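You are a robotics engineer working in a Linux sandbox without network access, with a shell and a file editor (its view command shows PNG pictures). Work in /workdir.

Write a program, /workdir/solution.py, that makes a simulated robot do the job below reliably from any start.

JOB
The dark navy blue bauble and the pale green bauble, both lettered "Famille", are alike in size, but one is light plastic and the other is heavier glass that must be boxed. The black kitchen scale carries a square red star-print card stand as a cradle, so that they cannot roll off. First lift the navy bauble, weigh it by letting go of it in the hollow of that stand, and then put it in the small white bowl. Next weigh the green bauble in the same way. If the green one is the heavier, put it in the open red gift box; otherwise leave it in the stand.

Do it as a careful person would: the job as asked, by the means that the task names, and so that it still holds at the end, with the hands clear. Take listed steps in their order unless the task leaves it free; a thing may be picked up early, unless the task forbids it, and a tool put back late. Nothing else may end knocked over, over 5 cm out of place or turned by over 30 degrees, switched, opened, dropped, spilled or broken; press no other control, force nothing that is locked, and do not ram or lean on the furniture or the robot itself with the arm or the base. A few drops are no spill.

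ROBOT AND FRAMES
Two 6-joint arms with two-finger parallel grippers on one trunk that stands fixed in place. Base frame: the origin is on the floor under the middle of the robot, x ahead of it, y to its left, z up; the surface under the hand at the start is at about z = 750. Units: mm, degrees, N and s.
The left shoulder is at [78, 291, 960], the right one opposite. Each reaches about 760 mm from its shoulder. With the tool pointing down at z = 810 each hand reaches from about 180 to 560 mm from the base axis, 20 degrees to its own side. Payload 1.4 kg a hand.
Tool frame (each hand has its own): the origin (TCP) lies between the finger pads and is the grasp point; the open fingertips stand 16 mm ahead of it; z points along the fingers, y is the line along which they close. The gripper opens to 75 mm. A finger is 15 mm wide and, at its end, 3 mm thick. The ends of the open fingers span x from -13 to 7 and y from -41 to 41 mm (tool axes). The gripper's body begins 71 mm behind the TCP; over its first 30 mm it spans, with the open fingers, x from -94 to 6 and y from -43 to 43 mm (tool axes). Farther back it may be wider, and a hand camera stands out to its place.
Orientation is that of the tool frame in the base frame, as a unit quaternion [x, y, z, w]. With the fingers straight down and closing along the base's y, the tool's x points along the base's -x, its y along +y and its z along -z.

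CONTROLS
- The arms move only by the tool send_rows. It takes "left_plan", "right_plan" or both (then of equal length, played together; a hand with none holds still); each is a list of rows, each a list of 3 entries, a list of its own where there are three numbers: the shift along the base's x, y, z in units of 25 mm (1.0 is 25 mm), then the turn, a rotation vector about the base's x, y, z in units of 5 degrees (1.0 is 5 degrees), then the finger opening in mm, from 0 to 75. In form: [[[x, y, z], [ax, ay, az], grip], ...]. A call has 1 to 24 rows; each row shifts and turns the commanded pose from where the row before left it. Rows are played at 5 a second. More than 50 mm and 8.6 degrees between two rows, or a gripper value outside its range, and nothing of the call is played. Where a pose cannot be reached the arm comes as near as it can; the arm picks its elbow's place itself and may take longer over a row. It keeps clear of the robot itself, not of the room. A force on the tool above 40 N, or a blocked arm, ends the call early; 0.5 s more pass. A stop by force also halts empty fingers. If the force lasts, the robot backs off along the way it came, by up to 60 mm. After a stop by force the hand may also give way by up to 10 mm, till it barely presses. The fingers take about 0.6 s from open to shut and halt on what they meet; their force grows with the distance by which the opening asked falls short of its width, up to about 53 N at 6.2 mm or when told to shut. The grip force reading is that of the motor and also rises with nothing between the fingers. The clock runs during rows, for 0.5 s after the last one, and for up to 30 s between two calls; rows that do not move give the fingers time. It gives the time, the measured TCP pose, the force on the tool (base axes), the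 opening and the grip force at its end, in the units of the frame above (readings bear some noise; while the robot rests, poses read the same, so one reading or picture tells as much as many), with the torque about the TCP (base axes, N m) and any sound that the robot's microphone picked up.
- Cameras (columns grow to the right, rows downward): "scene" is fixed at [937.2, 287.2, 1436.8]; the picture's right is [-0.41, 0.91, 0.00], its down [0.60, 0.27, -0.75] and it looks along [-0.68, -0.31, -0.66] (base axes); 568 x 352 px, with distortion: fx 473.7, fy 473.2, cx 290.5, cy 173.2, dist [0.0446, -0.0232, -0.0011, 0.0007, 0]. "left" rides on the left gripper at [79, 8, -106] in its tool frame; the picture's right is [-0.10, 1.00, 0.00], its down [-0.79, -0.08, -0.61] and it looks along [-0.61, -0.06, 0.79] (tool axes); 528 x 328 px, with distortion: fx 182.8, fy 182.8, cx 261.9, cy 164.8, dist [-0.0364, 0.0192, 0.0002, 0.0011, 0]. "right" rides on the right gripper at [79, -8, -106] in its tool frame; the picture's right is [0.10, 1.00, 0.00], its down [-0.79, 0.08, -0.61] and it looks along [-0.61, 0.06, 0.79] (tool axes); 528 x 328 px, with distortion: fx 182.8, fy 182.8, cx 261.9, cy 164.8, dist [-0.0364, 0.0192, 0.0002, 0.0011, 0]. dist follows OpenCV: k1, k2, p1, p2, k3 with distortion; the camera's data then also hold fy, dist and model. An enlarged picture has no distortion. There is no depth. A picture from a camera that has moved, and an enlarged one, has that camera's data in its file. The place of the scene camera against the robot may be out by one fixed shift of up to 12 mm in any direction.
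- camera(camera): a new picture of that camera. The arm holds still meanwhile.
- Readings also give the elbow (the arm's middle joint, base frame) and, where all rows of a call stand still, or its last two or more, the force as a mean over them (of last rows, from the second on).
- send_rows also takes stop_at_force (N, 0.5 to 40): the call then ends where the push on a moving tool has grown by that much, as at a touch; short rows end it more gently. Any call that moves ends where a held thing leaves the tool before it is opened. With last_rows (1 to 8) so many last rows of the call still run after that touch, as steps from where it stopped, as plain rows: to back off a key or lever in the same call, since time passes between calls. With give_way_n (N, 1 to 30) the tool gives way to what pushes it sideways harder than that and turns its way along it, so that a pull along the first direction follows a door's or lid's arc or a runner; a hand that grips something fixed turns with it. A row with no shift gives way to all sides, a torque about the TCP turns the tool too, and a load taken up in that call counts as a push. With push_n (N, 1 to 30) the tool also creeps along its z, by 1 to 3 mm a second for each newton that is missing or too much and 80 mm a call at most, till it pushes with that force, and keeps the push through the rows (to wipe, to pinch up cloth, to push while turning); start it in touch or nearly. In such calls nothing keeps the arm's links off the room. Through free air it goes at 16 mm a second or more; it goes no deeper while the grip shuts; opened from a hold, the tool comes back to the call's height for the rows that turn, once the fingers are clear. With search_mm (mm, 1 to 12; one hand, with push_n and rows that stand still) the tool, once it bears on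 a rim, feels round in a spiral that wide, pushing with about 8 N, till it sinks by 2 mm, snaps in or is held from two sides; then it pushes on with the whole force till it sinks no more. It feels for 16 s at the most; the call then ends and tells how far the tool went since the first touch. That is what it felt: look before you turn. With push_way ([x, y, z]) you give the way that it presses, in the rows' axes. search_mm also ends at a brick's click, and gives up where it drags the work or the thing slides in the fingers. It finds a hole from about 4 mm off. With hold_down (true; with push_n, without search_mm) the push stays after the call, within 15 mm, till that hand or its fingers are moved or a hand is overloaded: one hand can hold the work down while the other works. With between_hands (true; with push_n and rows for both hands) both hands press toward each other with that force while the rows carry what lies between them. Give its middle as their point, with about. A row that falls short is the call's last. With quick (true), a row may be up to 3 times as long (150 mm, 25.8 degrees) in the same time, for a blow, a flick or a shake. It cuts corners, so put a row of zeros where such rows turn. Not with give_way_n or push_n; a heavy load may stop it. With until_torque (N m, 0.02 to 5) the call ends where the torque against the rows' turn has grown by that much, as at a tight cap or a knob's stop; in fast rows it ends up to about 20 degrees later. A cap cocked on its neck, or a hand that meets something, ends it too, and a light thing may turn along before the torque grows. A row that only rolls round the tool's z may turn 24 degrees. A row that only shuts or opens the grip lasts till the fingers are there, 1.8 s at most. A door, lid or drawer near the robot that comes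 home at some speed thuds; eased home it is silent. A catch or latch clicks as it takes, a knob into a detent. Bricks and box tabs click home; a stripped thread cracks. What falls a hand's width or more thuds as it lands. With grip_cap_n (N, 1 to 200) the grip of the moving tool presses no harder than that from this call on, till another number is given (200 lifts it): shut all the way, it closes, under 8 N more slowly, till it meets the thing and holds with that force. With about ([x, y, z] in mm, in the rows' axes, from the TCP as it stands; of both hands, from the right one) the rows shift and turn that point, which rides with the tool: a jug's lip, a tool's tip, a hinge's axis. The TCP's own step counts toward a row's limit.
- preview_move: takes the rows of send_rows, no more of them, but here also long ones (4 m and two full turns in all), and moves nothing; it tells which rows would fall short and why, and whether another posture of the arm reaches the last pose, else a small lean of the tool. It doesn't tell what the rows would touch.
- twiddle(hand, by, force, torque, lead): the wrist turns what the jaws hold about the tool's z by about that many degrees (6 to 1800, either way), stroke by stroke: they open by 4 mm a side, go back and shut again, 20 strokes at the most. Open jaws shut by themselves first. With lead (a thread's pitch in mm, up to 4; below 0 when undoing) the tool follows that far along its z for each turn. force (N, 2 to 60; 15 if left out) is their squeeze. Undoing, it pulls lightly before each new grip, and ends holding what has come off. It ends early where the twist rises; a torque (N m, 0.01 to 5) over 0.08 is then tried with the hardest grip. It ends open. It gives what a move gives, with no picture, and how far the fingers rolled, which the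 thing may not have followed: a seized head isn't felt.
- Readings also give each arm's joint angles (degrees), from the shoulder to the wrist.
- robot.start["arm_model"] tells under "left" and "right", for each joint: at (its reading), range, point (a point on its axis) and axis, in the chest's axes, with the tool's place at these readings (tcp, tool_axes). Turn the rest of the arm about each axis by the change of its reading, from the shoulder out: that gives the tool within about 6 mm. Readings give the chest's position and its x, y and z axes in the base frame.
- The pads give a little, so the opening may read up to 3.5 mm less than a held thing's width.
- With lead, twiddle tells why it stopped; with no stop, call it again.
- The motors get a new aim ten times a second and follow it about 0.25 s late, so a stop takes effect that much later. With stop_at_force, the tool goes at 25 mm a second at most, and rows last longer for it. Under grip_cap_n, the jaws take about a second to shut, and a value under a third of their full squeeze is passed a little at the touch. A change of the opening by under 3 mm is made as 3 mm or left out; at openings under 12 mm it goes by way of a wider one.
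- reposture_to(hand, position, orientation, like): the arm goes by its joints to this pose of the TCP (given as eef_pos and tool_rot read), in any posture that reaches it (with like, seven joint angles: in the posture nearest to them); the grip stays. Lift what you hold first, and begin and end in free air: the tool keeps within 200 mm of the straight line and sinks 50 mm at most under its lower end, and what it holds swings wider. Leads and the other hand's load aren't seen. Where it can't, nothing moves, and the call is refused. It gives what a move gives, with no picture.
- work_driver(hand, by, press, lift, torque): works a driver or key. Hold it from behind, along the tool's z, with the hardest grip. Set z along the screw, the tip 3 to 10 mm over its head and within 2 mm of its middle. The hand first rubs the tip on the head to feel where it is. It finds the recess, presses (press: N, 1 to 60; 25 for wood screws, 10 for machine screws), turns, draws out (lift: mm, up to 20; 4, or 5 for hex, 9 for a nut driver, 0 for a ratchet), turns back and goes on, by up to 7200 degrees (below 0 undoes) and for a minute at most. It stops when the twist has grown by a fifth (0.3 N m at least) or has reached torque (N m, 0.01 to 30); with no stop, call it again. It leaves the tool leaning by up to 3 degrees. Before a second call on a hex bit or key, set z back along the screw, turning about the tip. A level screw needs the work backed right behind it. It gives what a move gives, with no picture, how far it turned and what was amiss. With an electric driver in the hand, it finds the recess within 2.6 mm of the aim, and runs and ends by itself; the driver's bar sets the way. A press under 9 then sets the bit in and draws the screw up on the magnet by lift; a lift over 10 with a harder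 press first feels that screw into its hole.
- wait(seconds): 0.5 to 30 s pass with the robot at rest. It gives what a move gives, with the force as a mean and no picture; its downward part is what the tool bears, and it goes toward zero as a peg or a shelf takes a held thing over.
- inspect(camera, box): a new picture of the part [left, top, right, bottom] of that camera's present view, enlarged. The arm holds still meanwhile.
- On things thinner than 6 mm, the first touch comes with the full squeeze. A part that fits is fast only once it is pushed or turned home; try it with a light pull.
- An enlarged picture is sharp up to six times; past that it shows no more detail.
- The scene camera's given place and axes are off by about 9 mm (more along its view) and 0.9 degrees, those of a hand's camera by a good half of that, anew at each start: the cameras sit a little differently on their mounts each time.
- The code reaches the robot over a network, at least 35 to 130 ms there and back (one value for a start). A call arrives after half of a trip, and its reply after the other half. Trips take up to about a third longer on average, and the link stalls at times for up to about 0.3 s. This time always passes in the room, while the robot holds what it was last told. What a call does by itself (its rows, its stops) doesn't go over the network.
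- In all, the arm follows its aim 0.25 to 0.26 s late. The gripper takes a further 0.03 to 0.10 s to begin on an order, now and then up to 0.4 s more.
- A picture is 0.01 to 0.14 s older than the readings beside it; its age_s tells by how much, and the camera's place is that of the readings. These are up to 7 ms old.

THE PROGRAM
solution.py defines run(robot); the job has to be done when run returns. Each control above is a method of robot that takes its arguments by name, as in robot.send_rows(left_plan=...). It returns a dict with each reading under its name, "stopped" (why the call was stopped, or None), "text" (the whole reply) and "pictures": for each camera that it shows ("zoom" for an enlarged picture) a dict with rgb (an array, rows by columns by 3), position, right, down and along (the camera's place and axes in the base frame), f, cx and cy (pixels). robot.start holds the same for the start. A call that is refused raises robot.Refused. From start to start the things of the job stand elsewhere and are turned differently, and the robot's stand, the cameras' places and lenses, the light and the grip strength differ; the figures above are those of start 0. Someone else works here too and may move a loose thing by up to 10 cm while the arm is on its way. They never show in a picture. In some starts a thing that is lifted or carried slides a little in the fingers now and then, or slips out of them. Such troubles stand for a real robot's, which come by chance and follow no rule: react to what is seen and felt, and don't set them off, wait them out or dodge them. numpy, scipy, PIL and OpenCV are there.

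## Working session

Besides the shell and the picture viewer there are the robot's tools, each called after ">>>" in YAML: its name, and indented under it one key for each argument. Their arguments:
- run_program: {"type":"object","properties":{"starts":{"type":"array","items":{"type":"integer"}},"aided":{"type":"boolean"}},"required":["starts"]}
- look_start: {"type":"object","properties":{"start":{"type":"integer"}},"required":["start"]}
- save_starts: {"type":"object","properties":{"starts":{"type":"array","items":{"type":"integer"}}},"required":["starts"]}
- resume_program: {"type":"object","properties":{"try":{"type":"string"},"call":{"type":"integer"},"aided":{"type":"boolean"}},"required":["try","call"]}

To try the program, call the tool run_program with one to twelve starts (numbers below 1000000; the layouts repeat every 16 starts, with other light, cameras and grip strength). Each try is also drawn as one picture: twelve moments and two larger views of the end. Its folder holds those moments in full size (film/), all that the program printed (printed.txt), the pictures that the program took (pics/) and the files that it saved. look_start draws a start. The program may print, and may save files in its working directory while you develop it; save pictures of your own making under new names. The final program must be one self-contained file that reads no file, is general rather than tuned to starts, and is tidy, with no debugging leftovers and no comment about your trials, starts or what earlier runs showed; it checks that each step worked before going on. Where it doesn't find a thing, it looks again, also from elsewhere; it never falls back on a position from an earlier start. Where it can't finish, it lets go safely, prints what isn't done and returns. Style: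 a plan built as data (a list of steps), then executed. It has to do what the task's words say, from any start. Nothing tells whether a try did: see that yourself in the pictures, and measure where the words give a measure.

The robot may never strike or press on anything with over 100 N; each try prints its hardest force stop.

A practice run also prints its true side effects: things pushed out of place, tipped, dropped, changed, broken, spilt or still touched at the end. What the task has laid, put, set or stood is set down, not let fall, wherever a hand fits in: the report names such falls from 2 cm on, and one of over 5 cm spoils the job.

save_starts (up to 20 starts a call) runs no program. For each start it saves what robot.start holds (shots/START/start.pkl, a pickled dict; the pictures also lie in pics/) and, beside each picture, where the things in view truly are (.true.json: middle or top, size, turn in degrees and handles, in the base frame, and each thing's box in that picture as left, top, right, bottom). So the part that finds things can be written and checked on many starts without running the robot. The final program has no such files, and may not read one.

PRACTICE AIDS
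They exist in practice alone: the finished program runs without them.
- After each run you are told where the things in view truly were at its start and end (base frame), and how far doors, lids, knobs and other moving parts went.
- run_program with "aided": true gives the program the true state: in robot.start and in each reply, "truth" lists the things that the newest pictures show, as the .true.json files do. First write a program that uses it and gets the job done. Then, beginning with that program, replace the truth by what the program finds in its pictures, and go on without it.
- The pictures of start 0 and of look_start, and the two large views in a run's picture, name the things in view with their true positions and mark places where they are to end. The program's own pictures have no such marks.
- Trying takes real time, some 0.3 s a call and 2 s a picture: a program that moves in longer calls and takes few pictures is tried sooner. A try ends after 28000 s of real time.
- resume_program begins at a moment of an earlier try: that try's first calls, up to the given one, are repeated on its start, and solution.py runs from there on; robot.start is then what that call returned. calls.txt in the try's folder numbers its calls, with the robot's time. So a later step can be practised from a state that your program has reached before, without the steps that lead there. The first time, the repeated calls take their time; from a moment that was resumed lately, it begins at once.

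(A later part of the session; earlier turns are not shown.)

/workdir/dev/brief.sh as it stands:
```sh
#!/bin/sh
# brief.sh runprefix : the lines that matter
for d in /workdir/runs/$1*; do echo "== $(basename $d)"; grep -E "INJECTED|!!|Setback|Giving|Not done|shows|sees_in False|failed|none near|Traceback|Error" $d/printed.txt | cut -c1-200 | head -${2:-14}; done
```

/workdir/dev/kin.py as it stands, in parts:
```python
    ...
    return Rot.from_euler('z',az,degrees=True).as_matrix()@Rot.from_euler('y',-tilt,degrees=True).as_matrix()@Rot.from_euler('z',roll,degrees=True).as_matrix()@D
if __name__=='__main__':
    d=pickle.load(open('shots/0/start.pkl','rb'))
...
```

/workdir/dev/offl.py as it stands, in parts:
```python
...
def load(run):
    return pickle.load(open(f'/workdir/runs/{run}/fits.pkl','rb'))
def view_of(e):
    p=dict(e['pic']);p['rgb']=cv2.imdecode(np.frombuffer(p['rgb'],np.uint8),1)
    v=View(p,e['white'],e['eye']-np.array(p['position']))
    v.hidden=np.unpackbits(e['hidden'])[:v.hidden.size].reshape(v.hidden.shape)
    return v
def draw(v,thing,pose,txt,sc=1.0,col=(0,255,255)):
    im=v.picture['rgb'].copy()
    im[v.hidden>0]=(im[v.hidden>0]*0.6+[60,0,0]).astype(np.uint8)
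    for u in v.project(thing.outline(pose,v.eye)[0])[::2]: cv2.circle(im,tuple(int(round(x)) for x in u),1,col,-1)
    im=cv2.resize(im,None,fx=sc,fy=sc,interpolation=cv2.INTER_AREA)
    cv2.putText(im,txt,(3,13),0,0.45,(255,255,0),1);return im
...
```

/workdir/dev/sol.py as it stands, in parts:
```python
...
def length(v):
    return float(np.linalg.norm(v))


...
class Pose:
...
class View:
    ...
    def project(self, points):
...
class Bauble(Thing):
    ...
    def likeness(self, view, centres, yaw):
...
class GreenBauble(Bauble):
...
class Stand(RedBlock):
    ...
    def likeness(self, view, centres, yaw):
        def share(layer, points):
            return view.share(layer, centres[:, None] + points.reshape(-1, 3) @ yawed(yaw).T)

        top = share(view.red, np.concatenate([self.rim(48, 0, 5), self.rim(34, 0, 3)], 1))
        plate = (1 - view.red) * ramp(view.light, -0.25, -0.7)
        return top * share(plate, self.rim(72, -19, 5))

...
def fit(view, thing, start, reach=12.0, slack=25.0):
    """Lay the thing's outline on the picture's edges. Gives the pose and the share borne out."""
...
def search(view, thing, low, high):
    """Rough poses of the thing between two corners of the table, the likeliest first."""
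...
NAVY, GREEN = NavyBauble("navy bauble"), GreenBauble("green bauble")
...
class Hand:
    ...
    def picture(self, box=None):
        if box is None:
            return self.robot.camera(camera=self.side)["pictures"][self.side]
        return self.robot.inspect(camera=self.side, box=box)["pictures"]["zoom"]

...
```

>>> run_program:
  starts: [1,2,5,0,8]
  aided: true

```text
start 1: the program ran to its end; ended at 348 s after 324 calls; force stops 0; side effects: none; picture: runs/035_start1/film.png
truly, at the start (base frame, mm): bauble middle [491.0, -47.0, 814.0], turned -27.0 degrees; red star-print card stand top [331.0, 81.0, 785.0], turned -93.0 degrees; bead bowl top [299.0, 285.0, 754.0], turned -68.0 degrees; bauble middle [592.0, -45.0, 801.0], turned -32.0 degrees; gift box top [340.0, -109.0, 754.0], turned 86.0 degrees; bauble cap middle [393.0, -579.0, 830.0], turned -56.0 degrees; bauble middle [379.0, -572.0, 797.0], turned -56.0 degrees; star-print card stand middle [331.0, 81.0, 781.0], turned -90.0 degrees; bauble cap middle [499.0, -531.0, 831.0], turned -60.0 degrees; speckled card stand middle [389.0, -560.0, 761.0], turned -89.0 degrees; acrylic disc middle [350.0, -456.0, 751.0], turned -70.0 degrees; eighteen euro price card middle [285.0, -548.0, 753.0], turned -86.0 degrees; weighing bowl middle [299.0, 285.0, 774.0], turned -68.0 degrees; kitchen scale middle [313.0, 80.0, 761.0], turned -90.0 degrees; bauble middle [491.0, -515.0, 797.0], turned -60.0 degrees; bauble cap middle [392.0, -695.0, 831.0], turned -64.0 degrees
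truly, at the end (base frame, mm): bauble middle [293.0, 283.0, 783.0], turned -10.0 degrees; red star-print card stand top [332.0, 86.0, 784.0], turned -93.0 degrees; bead bowl top [299.0, 285.0, 754.0], turned -68.0 degrees; bauble middle [333.0, 89.0, 814.0], turned -35.0 degrees; gift box top [340.0, -109.0, 754.0], turned 86.0 degrees; bauble cap middle [299.0, 318.0, 773.0], turned -10.0 degrees; weighing bowl middle [299.0, 285.0, 774.0], turned -68.0 degrees; christmas disc price card middle [327.0, -234.0, 787.0], turned -72.0 degrees; acrylic disc middle [317.0, -353.0, 751.0], turned -60.0 degrees; wooden peg middle [213.0, -413.0, 746.0], turned -90.0 degrees; acrylic disc middle [394.0, -287.0, 751.0], turned -52.0 degrees; acrylic disc middle [350.0, -456.0, 751.0], turned -70.0 degrees; acrylic disc middle [419.0, -391.0, 751.0], turned -62.0 degrees; bauble cap middle [347.0, 118.0, 797.0], turned -35.0 degrees; bauble middle [504.0, -303.0, 789.0], turned -36.0 degrees; gift box middle [340.0, -109.0, 786.0], turned 86.0 degrees
truly, parts that move: kitchen scale tare button slides from 0 (shut) to 2 (open) mm: -0 at the start, -0 to -0 on the way, -0 at the end

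start 2: the program ran to its end; ended at 396 s after 275 calls; force stops 0; side effects: fur bauble on the floor; fur bauble/cap on the floor; fur bauble was dropped, not set down; picture: runs/035_start2/film.png
truly, at the start (base frame, mm): bauble middle [491.0, -46.0, 814.0], turned -27.0 degrees; red star-print card stand top [331.0, 81.0, 785.0], turned -93.0 degrees; bead bowl top [304.0, 298.0, 754.0], turned 104.0 degrees; bauble middle [592.0, -45.0, 801.0], turned -32.0 degrees; gift box top [345.0, -97.0, 754.0], turned -94.0 degrees; star-print card stand middle [331.0, 81.0, 781.0], turned -90.0 degrees; bauble cap middle [393.0, -579.0, 830.0], turned -56.0 degrees; acrylic disc middle [350.0, -456.0, 751.0], turned -70.0 degrees; wooden peg middle [213.0, -413.0, 746.0], turned -90.0 degrees; bauble middle [379.0, -572.0, 797.0], turned -56.0 degrees; kitchen scale middle [313.0, 80.0, 761.0], turned -90.0 degrees; acrylic disc middle [317.0, -353.0, 751.0], turned -60.0 degrees; eighteen euro price card middle [285.0, -548.0, 753.0], turned -86.0 degrees; weighing bowl middle [304.0, 298.0, 774.0], turned 104.0 degrees; kitchen scale tare button middle [227.0, 26.0, 774.0], slid to -0.0 (shut 0.0, open 2.0); speckled card stand middle [389.0, -560.0, 761.0], turned -89.0 degrees
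truly, at the end (base frame, mm): bauble middle [176.0, -542.0, 29.0], turned -17.0 degrees; red star-print card stand top [330.0, 83.0, 784.0], turned -92.0 degrees; bauble middle [592.0, -45.0, 801.0], turned -32.0 degrees; weighing bowl middle [304.0, 298.0, 774.0], turned 104.0 degrees; christmas disc price card middle [327.0, -234.0, 787.0], turned -72.0 degrees; acrylic disc middle [317.0, -353.0, 751.0], turned -60.0 degrees; acrylic disc middle [394.0, -287.0, 751.0], turned -52.0 degrees; wooden peg middle [213.0, -413.0, 746.0], turned -90.0 degrees; acrylic disc middle [350.0, -456.0, 751.0], turned -70.0 degrees; acrylic disc middle [419.0, -391.0, 751.0], turned -62.0 degrees; bauble middle [504.0, -303.0, 789.0], turned -36.0 degrees; bauble middle [503.0, -223.0, 790.0], turned -33.0 degrees; bauble cap middle [526.0, -273.0, 795.0], turned -36.0 degrees; bauble cap middle [393.0, -579.0, 830.0], turned -56.0 degrees; gift box middle [345.0, -97.0, 786.0], turned -94.0 degrees; eighteen euro price card middle [285.0, -548.0, 753.0], turned -86.0 degrees
truly, parts that move: kitchen scale tare button slides from 0 (shut) to 2 (open) mm: -0 at the start, -0 to -0 on the way, -0 at the end

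start 5: the program ran to its end; ended at 434 s after 406 calls; force stops 0; side effects: none; picture: runs/035_start5/film.png
truly, at the start (base frame, mm): bauble middle [491.0, -47.0, 814.0], turned -27.0 degrees; red star-print card stand top [331.0, 81.0, 785.0], turned -93.0 degrees; bead bowl top [337.0, 268.0, 754.0], turned -38.0 degrees; bauble middle [592.0, -45.0, 801.0], turned -32.0 degrees; gift box top [304.0, -105.0, 754.0], turned 29.0 degrees; star-print card stand middle [331.0, 81.0, 781.0], turned -90.0 degrees; kitchen scale middle [313.0, 80.0, 761.0], turned -90.0 degrees; kitchen scale tare button middle [227.0, 26.0, 774.0], slid to -0.0 (shut 0.0, open 2.0); weighing bowl middle [337.0, 268.0, 774.0], turned -38.0 degrees; bauble cap middle [393.0, -579.0, 830.0], turned -56.0 degrees; acrylic disc middle [350.0, -456.0, 751.0], turned -70.0 degrees; bauble middle [379.0, -572.0, 797.0], turned -56.0 degrees; wooden peg middle [213.0, -413.0, 746.0], turned -90.0 degrees; bauble middle [499.0, 70.0, 786.0], turned -25.0 degrees; bauble cap middle [514.0, 101.0, 795.0], turned -25.0 degrees; eighteen euro price card middle [285.0, -548.0, 753.0], turned -86.0 degrees
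truly, at the end (base frame, mm): bauble middle [345.0, 284.0, 783.0], turned -133.0 degrees; red star-print card stand top [327.0, 86.0, 784.0], turned -93.0 degrees; bead bowl top [334.0, 279.0, 754.0], turned -37.0 degrees; bauble middle [313.0, -98.0, 782.0], turned -34.0 degrees; gift box top [304.0, -105.0, 754.0], turned 29.0 degrees; bauble cap middle [315.0, 301.0, 770.0], turned -133.0 degrees; christmas disc price card middle [327.0, -234.0, 787.0], turned -72.0 degrees; weighing bowl middle [334.0, 279.0, 774.0], turned -37.0 degrees; acrylic disc middle [317.0, -353.0, 751.0], turned -60.0 degrees; wooden peg middle [213.0, -413.0, 746.0], turned -90.0 degrees; acrylic disc middle [394.0, -287.0, 751.0], turned -52.0 degrees; acrylic disc middle [350.0, -456.0, 751.0], turned -70.0 degrees; acrylic disc middle [419.0, -391.0, 751.0], turned -62.0 degrees; bauble middle [504.0, -303.0, 789.0], turned -36.0 degrees; gift box middle [304.0, -105.0, 786.0], turned 29.0 degrees; bauble middle [503.0, -223.0, 790.0], turned -33.0 degrees
truly, parts that move: kitchen scale tare button slides from 0 (shut) to 2 (open) mm: -0 at the start, -0 to -0 on the way, -0 at the end

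start 0: the program ran to its end; ended at 406 s after 388 calls; force stops 0; side effects: none; picture: runs/035_start0/film.png
truly, at the start (base frame, mm): bauble middle [541.0, -47.0, 814.0], turned -27.0 degrees; red star-print card stand top [381.0, 81.0, 785.0], turned -93.0 degrees; bead bowl top [368.0, 269.0, 754.0], turned 99.0 degrees; bauble middle [642.0, -45.0, 801.0], turned -32.0 degrees; gift box top [373.0, -99.0, 754.0], turned -7.0 degrees; gift box middle [373.0, -99.0, 786.0], turned -7.0 degrees; christmas disc price card middle [377.0, -234.0, 787.0], turned -72.0 degrees; kitchen scale tare button middle [277.0, 26.0, 774.0], slid to -0.0 (shut 0.0, open 2.0); star-print card stand middle [381.0, 81.0, 781.0], turned -90.0 degrees; kitchen scale middle [363.0, 80.0, 761.0], turned -90.0 degrees; weighing bowl middle [368.0, 269.0, 774.0], turned 99.0 degrees; acrylic disc middle [444.0, -287.0, 751.0], turned -52.0 degrees; bauble cap middle [557.0, -15.0, 823.0], turned -27.0 degrees; bauble middle [570.0, -153.0, 787.0], turned -32.0 degrees; bauble middle [553.0, -223.0, 790.0], turned -33.0 degrees; acrylic disc middle [367.0, -353.0, 751.0], turned -60.0 degrees
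truly, at the end (base frame, mm): bauble middle [362.0, 267.0, 783.0], turned -18.0 degrees; red star-print card stand top [377.0, 86.0, 784.0], turned -94.0 degrees; bead bowl top [368.0, 269.0, 754.0], turned 99.0 degrees; bauble middle [377.0, -103.0, 782.0], turned -74.0 degrees; bauble cap middle [380.0, 297.0, 771.0], turned -18.0 degrees; weighing bowl middle [368.0, 269.0, 774.0], turned 99.0 degrees; christmas disc price card middle [377.0, -234.0, 787.0], turned -72.0 degrees; acrylic disc middle [367.0, -353.0, 751.0], turned -60.0 degrees; wooden peg middle [263.0, -413.0, 746.0], turned -90.0 degrees; acrylic disc middle [444.0, -287.0, 751.0], turned -52.0 degrees; acrylic disc middle [400.0, -456.0, 751.0], turned -70.0 degrees; acrylic disc middle [469.0, -391.0, 751.0], turned -62.0 degrees; eighteen euro price card middle [335.0, -548.0, 753.0], turned -86.0 degrees; gift box middle [372.0, -100.0, 786.0], turned -8.0 degrees; star-print card stand middle [377.0, 86.0, 781.0], turned -91.0 degrees; bauble cap middle [443.0, -579.0, 830.0], turned -56.0 degrees
truly, parts that move: kitchen scale tare button slides from 0 (shut) to 2 (open) mm: -0 at the start, -0 to -0 on the way, -0 at the end

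start 8: the program ran to its end; ended at 429 s after 510 calls; force stops 0; side effects: none; picture: runs/035_start8/film.png
truly, at the start (base frame, mm): bauble middle [441.0, -46.0, 814.0], turned -27.0 degrees; red star-print card stand top [281.0, 81.0, 785.0], turned -93.0 degrees; bead bowl top [273.0, 263.0, 754.0], turned -29.0 degrees; bauble middle [542.0, -45.0, 801.0], turned -32.0 degrees; gift box top [248.0, -101.0, 754.0], turned 79.0 degrees; gift box middle [248.0, -101.0, 786.0], turned 79.0 degrees; bauble cap middle [464.0, 101.0, 795.0], turned -25.0 degrees; star-print card stand middle [281.0, 81.0, 781.0], turned -90.0 degrees; bauble cap middle [457.0, -15.0, 823.0], turned -27.0 degrees; christmas disc price card middle [277.0, -234.0, 787.0], turned -72.0 degrees; bauble middle [449.0, 70.0, 786.0], turned -25.0 degrees; weighing bowl middle [273.0, 263.0, 774.0], turned -29.0 degrees; kitchen scale middle [263.0, 80.0, 761.0], turned -90.0 degrees; bauble middle [470.0, -153.0, 787.0], turned -32.0 degrees; bauble cap middle [488.0, -123.0, 794.0], turned -32.0 degrees; bauble cap middle [473.0, -193.0, 797.0], turned -33.0 degrees
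truly, at the end (base frame, mm): bauble middle [270.0, 262.0, 783.0], turned -10.0 degrees; red star-print card stand top [283.0, 95.0, 784.0], turned -94.0 degrees; bead bowl top [273.0, 265.0, 754.0], turned -28.0 degrees; bauble middle [249.0, -92.0, 783.0], turned -96.0 degrees; bauble cap middle [277.0, 298.0, 775.0], turned -10.0 degrees; christmas disc price card middle [277.0, -234.0, 787.0], turned -72.0 degrees; weighing bowl middle [273.0, 265.0, 774.0], turned -28.0 degrees; acrylic disc middle [267.0, -353.0, 751.0], turned -60.0 degrees; acrylic disc middle [344.0, -287.0, 751.0], turned -52.0 degrees; acrylic disc middle [369.0, -391.0, 751.0], turned -62.0 degrees; bauble middle [454.0, -303.0, 789.0], turned -36.0 degrees; acrylic disc middle [300.0, -456.0, 751.0], turned -70.0 degrees; bauble cap middle [476.0, -273.0, 795.0], turned -36.0 degrees; wooden peg middle [163.0, -413.0, 746.0], turned -90.0 degrees; bauble middle [453.0, -223.0, 790.0], turned -33.0 degrees; bauble cap middle [511.0, -284.0, 831.0], turned -41.0 degrees
truly, parts that move: kitchen scale tare button slides from 0 (shut) to 2 (open) mm: -0 at the start, -0 to -0 on the way, -0 at the end
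```

```bash
cd /workdir && dev/brief.sh 035 22 | cut -c1-170
```

```text
== 035_start0
   INJECTED case 0 ('stale_n1', 'stale_g1', 'stale_box', 'stale_bowl', 'stale_stand', 'lift_n2')
   INJECTED stale
   INJECTED stale
With the navy bauble the scale shows 24 g.
   INJECTED drop at [382.2  89.5 839.4]
Setback while trying to put the navy bauble in the bowl: the navy bauble has left the fingers.
   INJECTED stale
   INJECTED stale
   !! 256 273.4 stopped in row 5 (right hand): the held thing left the tool; the commanded pose is now the measured one []
Setback while trying to lay the green bauble in the stand: stopped in row 5 (right hand): the held thing left the tool; the commanded pose is now the measured one.
With the green bauble the scale shows 28 g.
   INJECTED stale
== 035_start1
   INJECTED case 1 ('lift_n1', 'lift_g1', 'light')
   INJECTED drop at [493.1 -48.5 840.8]
Setback while trying to lay the navy bauble in the stand: the navy bauble has left the fingers.
With the navy bauble the scale shows 24 g.
   INJECTED drop at [594.9 -48.6 829.3]
Setback while trying to lay the green bauble in the stand: the green bauble has left the fingers.
With the green bauble the scale shows 28 g.
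== 035_start2
   INJECTED case 2 ('mid_n1',)
   !! 48 51.1 None ['heard: thud']
   !! 49 52.1 None ['heard: thud, thud, thud']
   INJECTED drop at [392.3 -29.6 894.6]
Setback while trying to lay the navy bauble in the stand: the navy bauble has left the fingers.
   [58] spot navy bauble: none near (array([ 300., -220.,  795.]),)
   [61] spot navy bauble: none near (array([300., -60., 795.]),)
   [65] spot navy bauble: none near (array([300., 100., 795.]),)
   [68] spot navy bauble: none near (array([300., 280., 795.]),)
   [72] spot navy bauble: none near (array([ 450., -220.,  795.]),)
   [75] spot navy bauble: none near (array([450., -60., 795.]),)
   [79] spot navy bauble: none near (array([450., 100., 795.]),)
   [82] spot navy bauble: none near (array([450., 280., 795.]),)
   [86] spot navy bauble: none near (array([ 590., -220.,  795.]),)
   [89] spot navy bauble: none near (array([590., -60., 795.]),)
   [92] spot navy bauble: none near (array([590., 100., 795.]),)
   [96] spot navy bauble: none near (array([590., 280., 795.]),)
Setback while trying to lay the navy bauble in the stand: the navy bauble is nowhere to be seen.
   [101] spot navy bauble: none near (array([ 560., -322.,  802.]),)
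   [104] spot navy bauble: none near (array([ 300., -220.,  795.]),)
   [107] spot navy bauble: none near (array([300., -60., 795.]),)
   [111] spot navy bauble: none near (array([300., 100., 795.]),)
== 035_start5
   INJECTED case 5 ('mid_n2', 'lift_g2')
With the navy bauble the scale shows 24 g.
   !! 120 126.7 None ['heard: thud']
   INJECTED drop at [359.6 193.4 900. ]
Setback while trying to put the navy bauble in the bowl: the navy bauble has left the fingers.
With the green bauble the scale shows 28 g.
   INJECTED drop at [336.3  93.  845.3]
Setback while trying to put the green bauble in the box: the green bauble has left the fingers.
== 035_start8
   INJECTED case 8 ('mid_g1',)
With the navy bauble the scale shows 24 g.
   INJECTED drop at [476.7 -13.7 862.3]
Setback while trying to lay the green bauble in the stand: the green bauble has left the fingers.
Setback while trying to lay the green bauble in the stand: the fingers did not close well on the green bauble.
With the green bauble the scale shows 28 g.
```

```bash
cd /workdir && grep -v "^ *$" runs/035_start0/printed.txt | grep -n "" | sed -n '/\[2[2-5][0-9] /,$p' | head -48 | tr -s ' ' | cut -c1-190; tail -5 runs/035_start2/printed.txt | tr -s ' ' | cut -c1-250
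```

```text
118: [220 234.5] track r green bau [647.8 -45.6 794.3] sup 1.00 tool [ 1.5 -2.2 33. ] true [642. -45. 801.]
119: glide [-0.4 -2.8 -6.2] -> [0 1 1] lead [ 0.8 -2.9 1.1]
120: [222 235.9] track r green bau [648.5 -44.7 794.3] sup 1.00 tool [-3.4 -0. 30.8] true [642. -45. 801.]
121: glide [ 12.7 8.1 -17.9] -> [-4 -5 17] [-3 -3 -2] [3 1 2] [ 1 -1 -3] [-1 -1 -6] lead [-1.7 1.7 0.9]
122: [228 242.8] track r green bau [649.1 -43.4 796.7] sup 0.93 tool [-11.1 0.8 3.3] true [642. -45. 801.]
123: glide [1.7 1.9 7.9] -> [-2 -1 -3] [1 1 5] [1 2 5] [-1 0 -2] lead [-1.1 0.5 -3.1]
124: [233 248.0] track r green bau [647.7 -43.6 796.5] sup 0.99 tool [-4.8 -0.2 5.7] true [642. -45. 801.]
125: fingers 67.0 -> 67.0/0.0
126: fingers 64.8 -> 63.9/0.0 fingers 61.7 -> 60.9/0.1 fingers 58.7 -> 59.2/6.1
127: grasp [-6. 0.8 3.3] fit [-6. 0.8 3.3] sup 0.96 gap 59.2 ff 6.1
128: glide [ 0. 0. 48.] -> [ -1 0 -47] [ -5 -2 -30] [4 2 2] [ -3 -1 -12] [1 1 3] [0 0 2] lead [1.6 2.3 9.3]
129: grasp [-4.3 -0.3 2.6] fit [-4.3 -0.3 2.6] sup 1.00 gap 59.2 ff 5.8
130: posture right [378.3 79.7 790.8] (32, 18)
131: [250 267.9] spot r red card [372.3 83.9 790.5] sup 1.00 off [ -2. -14.6 115.7] true [ -3. -8. 117.5] at [376. 87. 791.5]
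132: posture right [373.6 85.2 819.5] (32, 20)
133: [254 269.7] spot r red card [373.3 84.2 790.7] sup 1.00 off [-14.3 -13.6 104.8] true [-15. -8. 106.5] at [376. 87. 791.5]
134: !! 256 273.4 stopped in row 5 (right hand): the held thing left the tool; the commanded pose is now the measured one []
135: glide [ 14.3 13.6 -48.8] -> [-10 -7 49] [-7 -5 30] lead [0. 0. 0.]
136:Setback while trying to lay the green bauble in the stand: stopped in row 5 (right hand): the held thing left the tool; the commanded pose is now the measured one.
137: posture right [373.3 84.2 790.7] (33, 18)
138: [261 276.2] spot r red card [373.9 82.2 790.7] sup 1.00 off [ -9.5 -7.1 116.5] true [-13. -2. 122.5] at [376. 87. 791.5]
139: posture right [375.1 83.5 819.7] (33, 20)
140: [265 277.9] spot r red card [374.4 83.3 790.7] sup 1.00 off [-14. -12.3 103.9] true [-16. -7. 109.5] at [376. 87. 791.5]
141: glide [ 14. 12.3 -47.9] -> [-10 -8 47] [-7 -4 29] [-5 -2 11] [-1 -3 -3] [2 0 1] lead [ 0.6 0.4 -3.2]
142: grasp [-5.4 0.6 0.6] fit [-5.4 0.6 0.6] sup 1.00 gap 58.5 ff 3.3
143: [272 285.6] track r red card [376.5 83. 791. ] sup 1.00 off [ 1.2 3. 60.1] true [-1. 5. 62.5] at [376. 87. 791.5]
144: glide [-1.2 -3. -4.1] -> [1 3 1] [-2 -2 -6] [0 0 1] lead [1.5 0. 1.5]
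145: grasp [-7.5 2.1 2.1] fit [-7.5 2.1 2.1] sup 1.00 gap 58.5 ff 3.3
146: [277 289.6] track r red card [377. 83. 791.1] sup 1.00 off [ 1.3 2.8 56. ] true [-2. 2. 59.5] at [376. 87. 791.5]
147: glide [ -1.3 -2.8 -16. ] -> [ 3 4 13] [-1 -1 -3] [-2 -1 -2] [0 1 2] [1 1 2] lead [ 0.9 -3.5 -2.9]
148: grasp [-7.3 1.5 1.7] fit [-7.3 1.5 1.7] sup 1.00 gap 58.5 ff 3.4
149: [284 296.4] track r red card [377.1 83.2 790.6] sup 1.00 off [ 1.6 0.9 43.1] true [-2. 0. 45.5] at [376. 87. 791.5]
150: glide [ -1.6 -0.9 -12.1] -> [1 0 3] [1 0 2] [ 0 -1 -3] [-1 -2 -3] lead [ 0.2 -0.7 -1.9]
151: [289 301.8] track r red card [377.3 83.7 790.3] sup 1.00 off [-0.5 -1.4 28.1] true [-4. -4. 30.5] at [376. 87. 791.5]
152: glide [0.5 1.4 2.9] -> [ 0 -1 -1] lead [ 0.4 0.3 -1.2]
153: [291 303.2] track r red card [376.8 84.2 790.3] sup 1.00 off [ 0.2 -1.5 30.3] true [-4. -3. 32.5] at [376. 87. 791.5]
154: glide [-0.2 1.5 -1.3] -> [-1 -1 1] lead [ 1.1 1. -1.7]
155: fingers 75.0 -> 74.5/0.0
156: glide [ 0. 0. 48.] -> [ -1 -2 -44] [ 0 0 -28] [ 1 0 -12] [ 0 0 -2] lead [ 0.5 2.5 11.2]
157: sees_in True [ 1.3 1.3 23.4]
158:Done: lay the green bauble in the stand.
159: posture right [334.3 85.9 820.8] (55, 16)
160: posture right [334.3 35.9 820.8] (51, 14)
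161:With the green bauble the scale shows 28 g.
162:Done: weigh the green bauble.
163: posture right [376.6 88.1 814.1] (51, 20)
164: [319 328.2] spot r green bau [377.6 86.6 812.8] sup 1.00 tool [ 25.5 -2.8 104.6] true [378. 91. 814.]
165: posture right [377.6 86.6 812.8] (33, 20)
 posture left [590. 280. 795.] (-2, 22)
 [274] spot navy bauble: none near (array([590., 280., 795.]),)
Setback while trying to lay the navy bauble in the stand: the navy bauble is nowhere to be seen.
Not done: lay the navy bauble in the stand; weigh the navy bauble; put the navy bauble in the bowl; lay the green bauble in the stand; weigh the green bauble; put the green bauble in the box; see that the green bauble is in the stand; see that the na
 
```

```bash
cd /workdir && cat > dev/gstat.py <<'EOF'
import re,glob,sys,numpy as np
rows=[]
for f in sorted(sum([glob.glob(f'/workdir/runs/{p}*/printed.txt') for p in sys.argv[1:]],[])):
    cur=None; last=None
    for l in open(f):
        m=re.search(r'track (.) (navy|green).*tool \[(.*?)\]',l)
        if m: last=(m.group(1),m.group(2),[float(x) for x in m.group(3).split()]); cur=None
        m=re.search(r'grasp \[(.*?)\] fit.*gap (\S+) ff (\S+)',l)
        if m and last:
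            if cur is None: cur=[]; rows.append((f.split('/')[-2],last,cur))
            cur.append([float(x) for x in m.group(1).split()]+[float(m.group(3))])
for name in ('navy','green'):
    R=[r for r in rows if r[1][1]==name]
    t=np.array([r[1][2] for r in R]); g=np.array([r[2][0] for r in R]); e=np.array([r[2][-1] for r in R])
    np.set_printoptions(precision=1,suppress=True,linewidth=200)
    print(name,len(R),'track',t.mean(0),t.std(0),'first',g.mean(0),g.std(0),'last',e.mean(0),e.std(0))
    print('  z first',np.sort(g[:,2])); print('  z last',np.sort(e[:,2])); print('  min force',np.sort([min(x[3] for x in r[2]) for r in R]))
EOF
python dev/gstat.py 030 033 034
```

```text
navy 34 track [-3.7 -0.1  6.6] [0.8 0.8 0.9] first [-3.2 -0.1  5.1  6.9] [1.5 0.5 1.4 0.4] last [-3.  -0.1  5.1  6.9] [1.7 0.4 1.6 0.5]
  z first [2.8 2.9 2.9 3.6 3.7 3.7 3.9 4.  4.4 4.4 4.5 4.6 4.6 4.7 4.7 4.9 4.9 4.9 5.  5.1 5.2 5.3 5.3 5.3 5.6 5.7 5.9 6.2 6.3 6.4 7.1 7.4 8.4 9.4]
  z last [0.5 2.8 3.4 3.5 3.7 3.8 3.9 4.1 4.4 4.5 4.5 4.6 4.6 4.8 4.9 4.9 5.  5.1 5.2 5.3 5.4 5.4 5.5 5.8 5.9 6.  6.1 6.2 6.4 6.8 7.3 7.3 8.4 9. ]
  min force [4.9 5.5 5.6 5.8 6.  6.  6.2 6.2 6.3 6.3 6.4 6.5 6.5 6.5 6.6 6.7 6.7 6.7 6.7 6.7 6.8 6.8 6.8 6.8 6.8 6.9 6.9 6.9 7.  7.  7.  7.1 7.1 7.1]
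green 33 track [-3.9  0.1  7.5] [1.5 1.1 1.2] first [-4.1  0.4  7.2  6.8] [1.9 0.4 1.8 0.5] last [-3.6  0.5  7.3  6.5] [4.1 1.  3.6 0.7]
  z first [ 3.8  5.   5.   5.3  5.3  5.4  5.9  6.   6.1  6.1  6.2  6.2  6.3  6.5  6.7  6.9  7.   7.   7.2  7.6  7.7  7.7  7.8  8.   8.1  8.5  8.5  8.6  8.8  9.1  9.8 10.6 12.7]
  z last [ 1.   2.5  3.1  3.2  3.3  3.5  3.6  4.1  4.7  5.3  5.4  5.6  5.6  5.8  6.5  6.9  7.4  7.5  8.   8.1  8.3  8.6  8.7  8.9  9.1  9.6 10.  10.1 11.  11.9 12.8 14.8 17.3]
  min force [4.3 5.3 5.6 5.6 5.8 5.8 5.9 5.9 6.  6.  6.1 6.1 6.2 6.2 6.2 6.2 6.3 6.3 6.4 6.5 6.6 6.6 6.6 6.6 6.7 6.8 6.9 6.9 6.9 7.  7.1 7.2 7.2]
```

```bash
cd /workdir && cat >> dev/gstat.py <<'EOF'
for name,last,cur in rows:
    a=np.array(cur)
    if np.abs(a[:,:3]-a[0,:3]).max()>3.5 or a[0,2]>10: print(name,last[1],last[2],' | '.join('%.0f %.0f %.0f'%tuple(x[:3]) for x in cur), 'F', a[:,3].min())
EOF
python dev/gstat.py 030 033 034 | tail -n +9; cat dev/offl.py | head -40
```

```text
030_start0 green [-3.9, 1.6, 8.9] -4 -0 13 | -3 1 12 | -1 -1 7 | 0 -0 6 F 5.8
030_start13 green [-4.9, -0.7, 5.2] -4 0 5 | -4 -0 4 | -4 0 1 | -5 0 4 | -4 -0 3 F 4.3
030_start14 green [-3.8, 0.7, 8.2] -4 0 11 | -3 0 10 | -2 0 8 F 6.2
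030_start8 green [-5.9, 1.3, 8.6] -6 -0 7 | -4 -0 5 | -3 -1 2 F 6.9
033_start1 green [-4.8, -0.9, 7.7] -4 1 8 | -3 1 6 | -12 -2 12 | -10 -2 11 F 6.6
033_start2 navy [-3.4, -0.0, 7.1] -4 0 5 | -4 0 5 | -0 0 7 | -1 0 6 | -0 0 7 F 6.2
033_start2 green [-6.6, 1.0, 6.5] -6 -0 7 | -6 -0 6 | -2 1 10 | -2 2 10 F 6.6
033_start2 green [-3.0, 2.6, 7.0] -4 1 8 | -7 -0 9 | -16 2 17 | -12 2 16 | -13 1 17 F 6.2
033_start4 green [-0.5, 0.9, 5.9] -3 1 8 | -1 0 6 | 1 1 8 | 0 2 8 | -1 2 12 | -1 2 11 | -1 3 15 F 5.8
033_start6 green [-2.8, 0.1, 7.1] -4 -0 8 | -4 0 8 | -0 -2 4 | -0 -2 4 F 6.5
034_start103 green [-5.6, 0.5, 9.7] -7 1 7 | -8 2 9 | -15 1 12 | -14 1 12 F 6.6
034_start12 green [-5.3, 1.6, 5.7] -9 1 7 | -6 0 5 | -4 1 1 | -4 1 1 F 6.4
034_start211 green [-5.5, -2.2, 7.5] -4 1 6 | -6 0 8 | 4 0 8 | 5 0 8 F 6.3
034_start9 green [-1.6, -0.7, 8.1] -2 0 8 | -2 0 9 | 0 2 13 | 0 2 13 | 0 2 13 | 0 2 13 F 6.0
034_start9 green [-4.2, 1.9, 5.8] -4 1 6 | -3 1 6 | 2 -1 8 | 2 -1 8 F 5.6
import pickle,numpy as np,cv2,importlib
import sol
from sol import *
from common import tile
np.set_printoptions(precision=1,suppress=True,linewidth=200)
def load(run):
    return pickle.load(open(f'/workdir/runs/{run}/fits.pkl','rb'))
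def view_of(e):
    p=dict(e['pic']);p['rgb']=cv2.imdecode(np.frombuffer(p['rgb'],np.uint8),1)
    v=View(p,e['white'],e['eye']-np.array(p['position']))
    v.hidden=np.unpackbits(e['hidden'])[:v.hidden.size].reshape(v.hidden.shape)
    return v
def draw(v,thing,pose,txt,sc=1.0,col=(0,255,255)):
    im=v.picture['rgb'].copy()
    im[v.hidden>0]=(im[v.hidden>0]*0.6+[60,0,0]).astype(np.uint8)
    for u in v.project(thing.outline(pose,v.eye)[0])[::2]: cv2.circle(im,tuple(int(round(x)) for x in u),1,col,-1)
    im=cv2.resize(im,None,fx=sc,fy=sc,interpolation=cv2.INTER_AREA)
    cv2.putText(im,txt,(3,13),0,0.45,(255,255,0),1);return im
TH={t.name:t for t in (NAVY,GREEN,STAND,BOX,BOWL,DISPLAY)}
```

```bash
cd /workdir/dev && cat > t_gr.py <<'EOF'
from offl import *
import sys
ims=[]
for run,sel in (('033_start2',slice(-5,None)),('034_start103',slice(-4,None)),('033_start4',slice(1,8,2))):
    L=[e for e in load(run) if e['thing']=='green bauble' and e['reach']==9.0 and e['slack']==10.0]
    for e in L[sel][-4:]:
        v=view_of(e); im=draw(v,GREEN,Pose(*e['pose']),f"{run} c{e['call']} {e['sup']:.2f}",1.0)
        ims.append(cv2.resize(im,(320,200),interpolation=cv2.INTER_AREA))
while len(ims)%4: ims.append(ims[0]*0)
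o=np.vstack([np.hstack(ims[i:i+4]) for i in range(0,len(ims),4)])
cv2.imwrite('m1.png',o[...,::-1])
EOF
python t_gr.py; grep -v "^ *$" ../runs/033_start2/printed.txt | tail -24 | tr -s ' ' | cut -c1-170
```

```text
 posture right [ 348.3 -103.4 793.1] (-7, 14)
 [288 303.4] spot r gift box [ 349.6 -102.8 818.1] sup 0.99 off [ 6. -2.1 96.6] true [ 3. -1. 96.] at [345. -97. 822.]
 glide [ -6. 2.1 -50.6] -> [ 6 -2 41] [ 3 -1 27] [ 1 -1 12] [1 1 0] lead [-0.4 -1.5 -3.7]
 grasp [-16.4 1.7 16.9] fit [-16.4 1.7 16.9] sup 1.00 gap 59.2 ff 7.5
 [294 309.9] track r gift box [348.4 -99.4 818.5] sup 0.99 off [13. -0.6 40.6] true [-1. 0. 45.] at [345. -97. 822.]
 glide [-13. 0.6 5.4] -> [ 1 -1 -7] [-4 -2 -3] [0 0 3] [0 1 3] lead [1.6 0.8 1.3]
 grasp [-11.8 1.5 16.4] fit [-11.8 1.5 16.4] sup 0.99 gap 59.2 ff 7.5
 [300 315.4] track r gift box [ 349. -100.6 818.5] sup 0.96 off [-4.8 1.8 48. ] true [-15. 2. 52.] at [345. -97. 822.]
 glide [ 4.8 -1.8 -2. ] -> [-2 1 2] [1 0 1] lead [ 2.7 0.4 -1. ]
 grasp [-12.6 1.3 17.3] fit [-12.6 1.3 17.3] sup 0.99 gap 59.2 ff 6.2
 [304 318.2] track r gift box [ 349.8 -101.6 818.1] sup 0.97 off [ 0.9 0.6 46.4] true [-11. 1. 50.] at [345. -97. 822.]
 glide [ -0.9 -0.6 -34.4] -> [ 4 2 24] [ 0 1 12] [1 0 0] lead [-1. -1.9 -3. ]
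 [308 322.9] track r gift box [ 349.2 -100. 818.7] sup 0.98 off [ 1.3 -0.4 11.7] true [-10. 0. 16.] at [345. -97. 822.]
 glide [ -1.3 0.4 -21.7] -> [ 0 -1 12] [1 1 0] lead [-1.1 -2. -3.4]
 [311 325.9] track r gift box [348.4 -98. 818.9] sup 0.95 off [ 1.4 -0.6 -10.5] true [-10. 0. -6.] at [345. -97. 822.]
 glide [ -1.4 0.6 -15.5] -> [ 0 -1 0] lead [-1.3 -0.7 -3.4]
 fingers 62.0 -> 62.1/0.1
 glide [ 0. 0. 48.] -> [ -4 -3 -44] [ 1 0 -26] [ 0 0 -12] [0 0 0] lead [2.3 2.1 7. ]
 sees_in True [ -9.7 -3.8 -32.6]
Done: put the green bauble in the box.
 posture left [300.7 299.4 794.7] (15, 14)
 sees_in True [-10.2 -4.3 -15.4]
Done: see that the navy bauble is in the bowl.
Done: take the hands clear.
```

View /workdir/dev/m1.png

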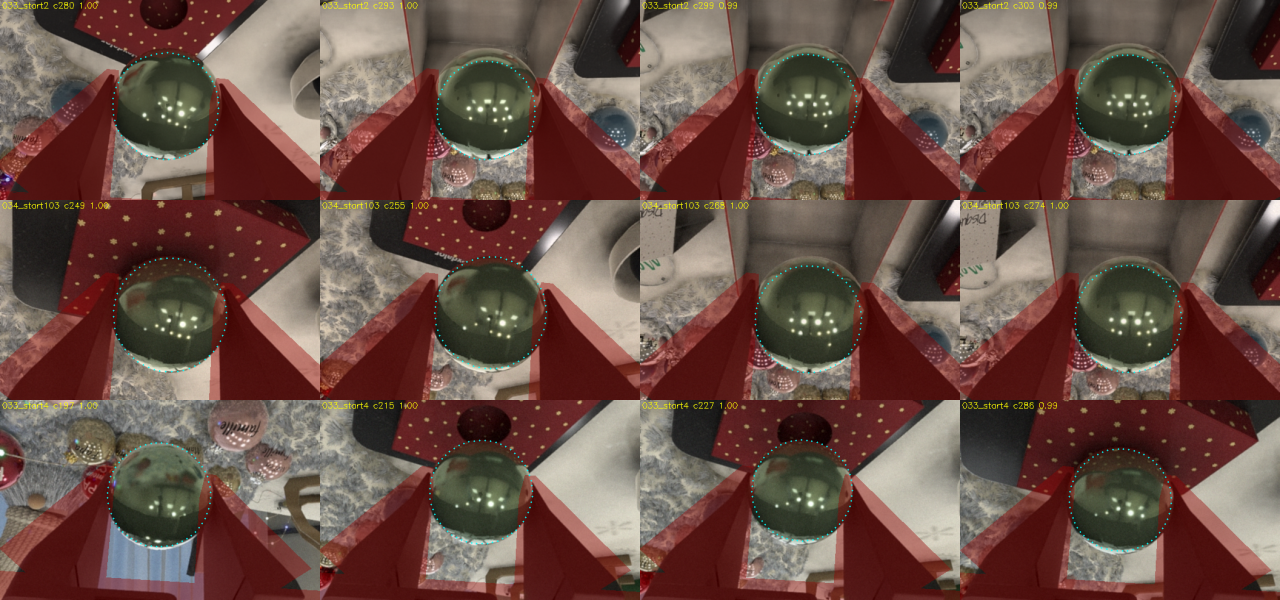

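```bash
cd /workdir/dev && cat > t_gr2.py <<'EOF'
from offl import *
ims=[]
for run,calls in (('033_start2',(280,293)),('034_start103',(249,268)),('030_start0',None),('034_start211',None)):
    L=[e for e in load(run) if e['thing']=='green bauble' and e['reach']==9.0 and e['slack']==10.0]
    S=[e for e in L if e['call'] in calls] if calls else ([L[0],L[3]] if '030' in run else L[-2:][:1]+L[-4:][:1])
    for e in S:
        v=view_of(e); c=v.project(e['pose'][0]); r=v.picture['f']*30/np.linalg.norm(e['pose'][0]-v.eye)*1.3
        def crop(a): return cv2.resize(cv2.getRectSubPix(a.astype(np.float32),(int(2*r),int(2*r)),(float(c[0]),float(c[1]))),(210,210),interpolation=cv2.INTER_AREA)
        lg=np.log(cv2.GaussianBlur(v.rgb,(0,0),1.0)+8)
        a=np.clip(crop(v.rgb)*1.2,0,255); g=np.clip(128+crop(2*lg[...,1]-lg[...,0]-lg[...,2])*350,0,255); b=np.clip(128+crop(lg[...,1]-lg[...,0])*600,0,255)
        ims.append(np.hstack([a,np.dstack([g]*3),np.dstack([b]*3)]).astype(np.uint8))
print(v.rgb.shape)
o=np.vstack([np.hstack(ims[i:i+2]) for i in range(0,len(ims),2)])
cv2.imwrite('m1.png',o[...,::-1])
EOF
python t_gr2.py
```

```text
(328, 528, 3)
```

View /workdir/dev/m1.png

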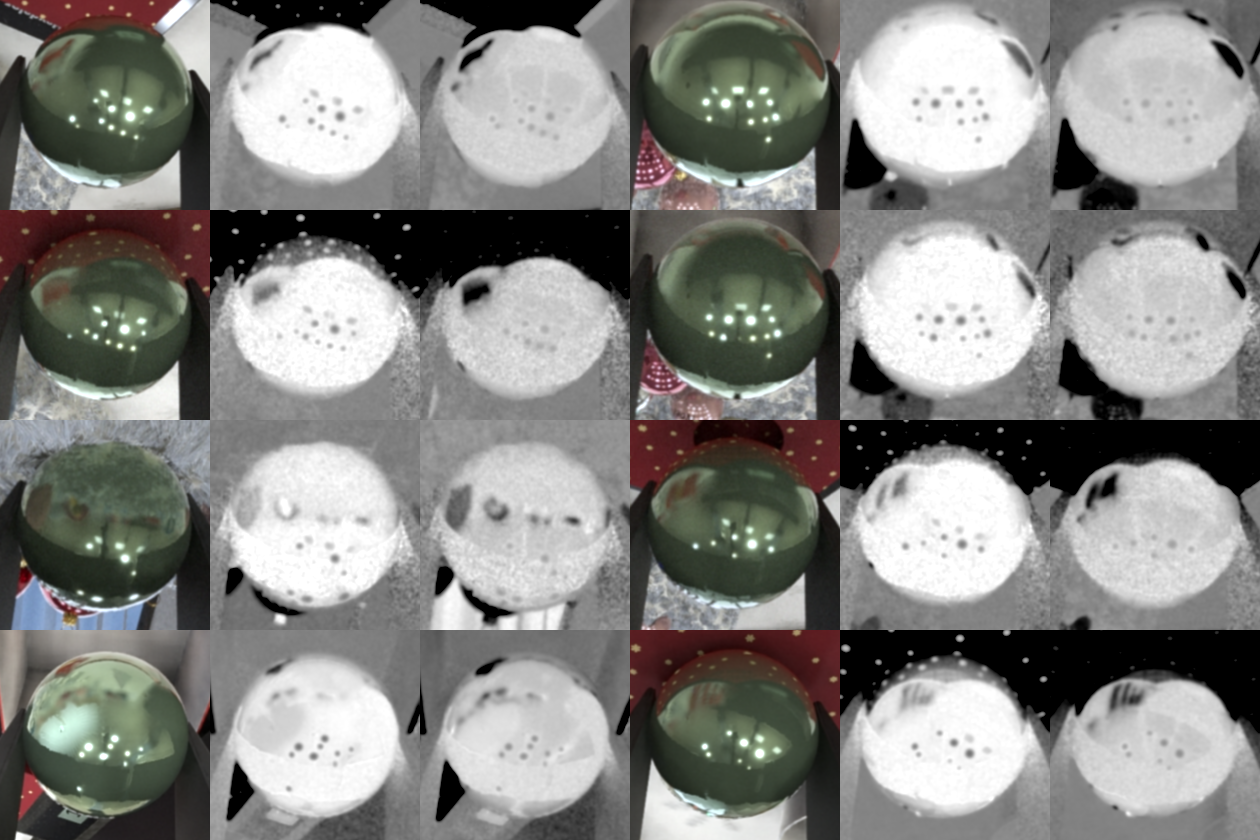

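```bash
cd /workdir/dev && cat > t_gr3.py <<'EOF'
from offl import *
import glob,os,sys
from multiprocessing import Pool
def carries(run):
    out=[];cur=None;last=None
    for e in load(run):
        if e['thing']!='green bauble': continue
        if e['reach']==9.0 and e['slack']==25.0: last=e;cur=None
        elif e['reach']==9.0 and e['slack']==10.0 and last is not None:
            if cur is None: cur=[last];out.append(cur)
            cur.append(e)
    return out
def mk(a,b,c,sig=0.35):
    def edge(self,p,step):
        lg=np.log(p+8); ch=np.gradient(gaussian_filter1d(lg,sig/step,axis=1),step,axis=1)
        return a*np.maximum(ch[...,2]-ch[...,1],0)+b*np.maximum(ch[...,0]+ch[...,2]-2*ch[...,1],0)+c*np.abs(ch.mean(2))
    return edge
E={'cur':GreenBauble.edge,'bg':mk(12,0,0),'hue':mk(0,7,0),'bg+l1':mk(12,0,1),'bg+l2':mk(12,0,2),'bg6+l1':mk(6,0,1),'hue+l1':mk(0,7,1),'bg.7+l1':mk(12,0,1,.7),'bg20+l3':mk(20,0,3),'lum2':mk(0,0,2)}
def job(run):
    res={k:[] for k in E}
    for c in carries(run):
        V=[view_of(e) for e in c]
        for k,f in E.items():
            GreenBauble.edge=f; d=[]
            for i,(v,e) in enumerate(zip(V,c)):
                st=Pose(*e['start']) if i<2 else Pose(v.eye+V[1].axes@(c[1]['start'][0]-V[1].eye)@v.axes,np.eye(3))
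                p,s=fit(v,GREEN,st,9.0,e['slack']); d.append((length(p.at-v.eye),s))
            res[k].append(d)
    return res
if __name__=='__main__':
    runs=[os.path.basename(r) for p in ('030','033','034') for r in glob.glob(f'/workdir/runs/{p}*')]
    R=Pool(min(8,os.cpu_count())).map(job,runs)
    for k in E:
        D=[np.array(d) for r in R for d in r[k]]
        dev=np.concatenate([d[1:,0]-np.median(d[1:,0]) for d in D]); tr=np.array([d[0,0]-np.median(d[1:,0]) for d in D]); sup=np.concatenate([d[:,1] for d in D])
        print(f'{k:9s} held rms {dev.std():.1f} max {np.abs(dev).max():.1f} p90 {np.percentile(np.abs(dev),90):.1f} | track-held {tr.mean():.1f}+-{tr.std():.1f} | mean dist {np.mean([np.median(d[1:,0]) for d in D]):.1f} | sup min {sup.min():.2f} p10 {np.percentile(sup,10):.2f}')
EOF
time python t_gr3.py
```

```text
cur       held rms 2.2 max 12.1 p90 3.0 | track-held 0.3+-2.0 | mean dist 141.1 | sup min 0.96 p10 1.00
bg        held rms 1.3 max 3.9 p90 2.1 | track-held 0.4+-2.7 | mean dist 141.8 | sup min 0.83 p10 0.91
hue       held rms 1.6 max 7.7 p90 2.3 | track-held -0.1+-1.9 | mean dist 142.5 | sup min 0.78 p10 0.89
bg+l1     held rms 1.3 max 3.6 p90 2.5 | track-held 0.2+-1.8 | mean dist 141.5 | sup min 0.86 p10 0.96
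bg+l2     held rms 1.4 max 5.5 p90 2.3 | track-held 0.4+-1.9 | mean dist 141.2 | sup min 0.89 p10 0.98
bg6+l1    held rms 1.4 max 6.0 p90 2.4 | track-held 0.2+-1.9 | mean dist 141.2 | sup min 0.77 p10 0.88
hue+l1    held rms 1.8 max 6.6 p90 2.7 | track-held -0.3+-1.8 | mean dist 141.9 | sup min 0.89 p10 0.93
bg.7+l1   held rms 1.3 max 5.2 p90 2.4 | track-held 0.7+-1.7 | mean dist 142.2 | sup min 0.85 p10 0.93
bg20+l3   held rms 1.4 max 6.1 p90 2.5 | track-held 0.5+-1.8 | mean dist 141.3 | sup min 0.93 p10 1.00
lum2      held rms 2.8 max 14.2 p90 3.8 | track-held 0.2+-1.7 | mean dist 139.9 | sup min 0.64 p10 0.76
real	0m33.185s
user	1m0.874s
sys	0m0.714s
```

```bash
cd /workdir/dev && sed -i "s/^E=.*/E={'bg+l1':mk(12,0,1),'bg16+l1.3':mk(16,0,1.3),'bg20+l1.5':mk(20,0,1.5),'bg16+l1':mk(16,0,1),'bg16+l1.3s':mk(16,0,1.3,.5),'mix':mk(12,2,1.3)}/" t_gr3.py && python t_gr3.py && cat > t_gr4.py <<'EOF'
from t_gr3 import *
E={'cur':GreenBauble.edge,'new':mk(16,0,1.3)}
def job(run):
    out=[]
    for e in load(run):
        if e['thing']!='green bauble': continue
        kind={(5.0,25.0):'identify',(6.0,25.0):'spot',(9.0,25.0):'track',(8.0,10.0):'sees_in',(9.0,10.0):'held',(12.0,10.0):'scene'}.get((e['reach'],e['slack']))
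        if kind is None: continue
        v=view_of(e); r=[]
        for k,f in E.items():
            GreenBauble.edge=f; p,s=fit(v,GREEN,Pose(*e['start']),e['reach'],e['slack']); r+=[s,length(p.at-e['pose'][0]),GREEN.likeness(v,p.at[None],0)[0]]
        out.append((kind,run,e['call'],r))
    return out
if __name__=='__main__':
    runs=[os.path.basename(r) for p in ('030','033','034','035') for r in glob.glob(f'/workdir/runs/{p}*')]
    R=sum(Pool(4).map(job,runs),[])
    np.set_printoptions(precision=2)
    for kind in ('scene','identify','spot','track','sees_in','held'):
        A=np.array([r[3] for r in R if r[0]==kind]); print(kind,len(A),'cur',np.sort(A[:,0])[:6],'new',np.sort(A[:,3])[:8],'moved p90/max',np.percentile(A[:,4],[90,100]))
    print([(r[1],r[2],np.round(r[3],2).tolist()) for r in R if r[0]=='held' and r[3][3]<0.85])
EOF
python t_gr4.py
```

```text
bg+l1     held rms 1.3 max 3.6 p90 2.5 | track-held 0.2+-1.8 | mean dist 141.5 | sup min 0.86 p10 0.96
bg16+l1.3 held rms 1.3 max 4.2 p90 2.5 | track-held 0.3+-1.8 | mean dist 141.6 | sup min 0.91 p10 0.98
bg20+l1.5 held rms 1.4 max 4.0 p90 2.7 | track-held 0.3+-1.8 | mean dist 141.7 | sup min 0.93 p10 0.99
bg16+l1   held rms 1.4 max 4.0 p90 2.6 | track-held 0.3+-1.9 | mean dist 141.7 | sup min 0.90 p10 0.97
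bg16+l1.3s held rms 1.3 max 4.4 p90 2.3 | track-held 0.5+-1.9 | mean dist 141.8 | sup min 0.89 p10 0.98
mix       held rms 1.2 max 3.5 p90 2.1 | track-held 0.6+-1.8 | mean dist 141.5 | sup min 0.91 p10 0.98
scene 27 cur [0.17 0.36 0.46 0.47 0.49 0.5 ] new [0.   0.16 0.25 0.27 0.38 0.42 0.42 0.44] moved p90/max [11.01 14.73]
identify 91 cur [0.48 0.53 0.77 0.79 0.8  0.88] new [0.53 0.56 0.72 0.78 0.79 0.8  0.82 0.83] moved p90/max [ 8.32 12.03]
spot 91 cur [0.98 0.99 0.99 0.99 0.99 1.  ] new [0.96 0.97 0.97 0.97 0.98 0.98 0.98 0.98] moved p90/max [3.27 4.16]
track 236 cur [0.93 0.96 0.96 0.97 0.97 0.97] new [0.82 0.83 0.87 0.88 0.88 0.88 0.88 0.88] moved p90/max [ 4.67 10.47]
sees_in 41 cur [0.97 0.98 0.99 0.99 1.   1.  ] new [0.88 0.88 0.95 0.96 0.97 0.97 0.97 0.98] moved p90/max [17.37 20.22]
held 168 cur [0.65 0.87 0.93 0.96 0.96 0.97] new [0.56 0.64 0.82 0.91 0.92 0.94 0.95 0.96] moved p90/max [ 4.83 12.74]
[('035_start8', 175, [0.87, 0.0, -0.02, 0.64, 7.13, 0.05]), ('035_start5', 328, [0.65, 0.0, -0.11, 0.56, 1.68, -0.1]), ('035_start1', 235, [0.93, 0.0, -0.11, 0.82, 9.05, -0.02])]
```

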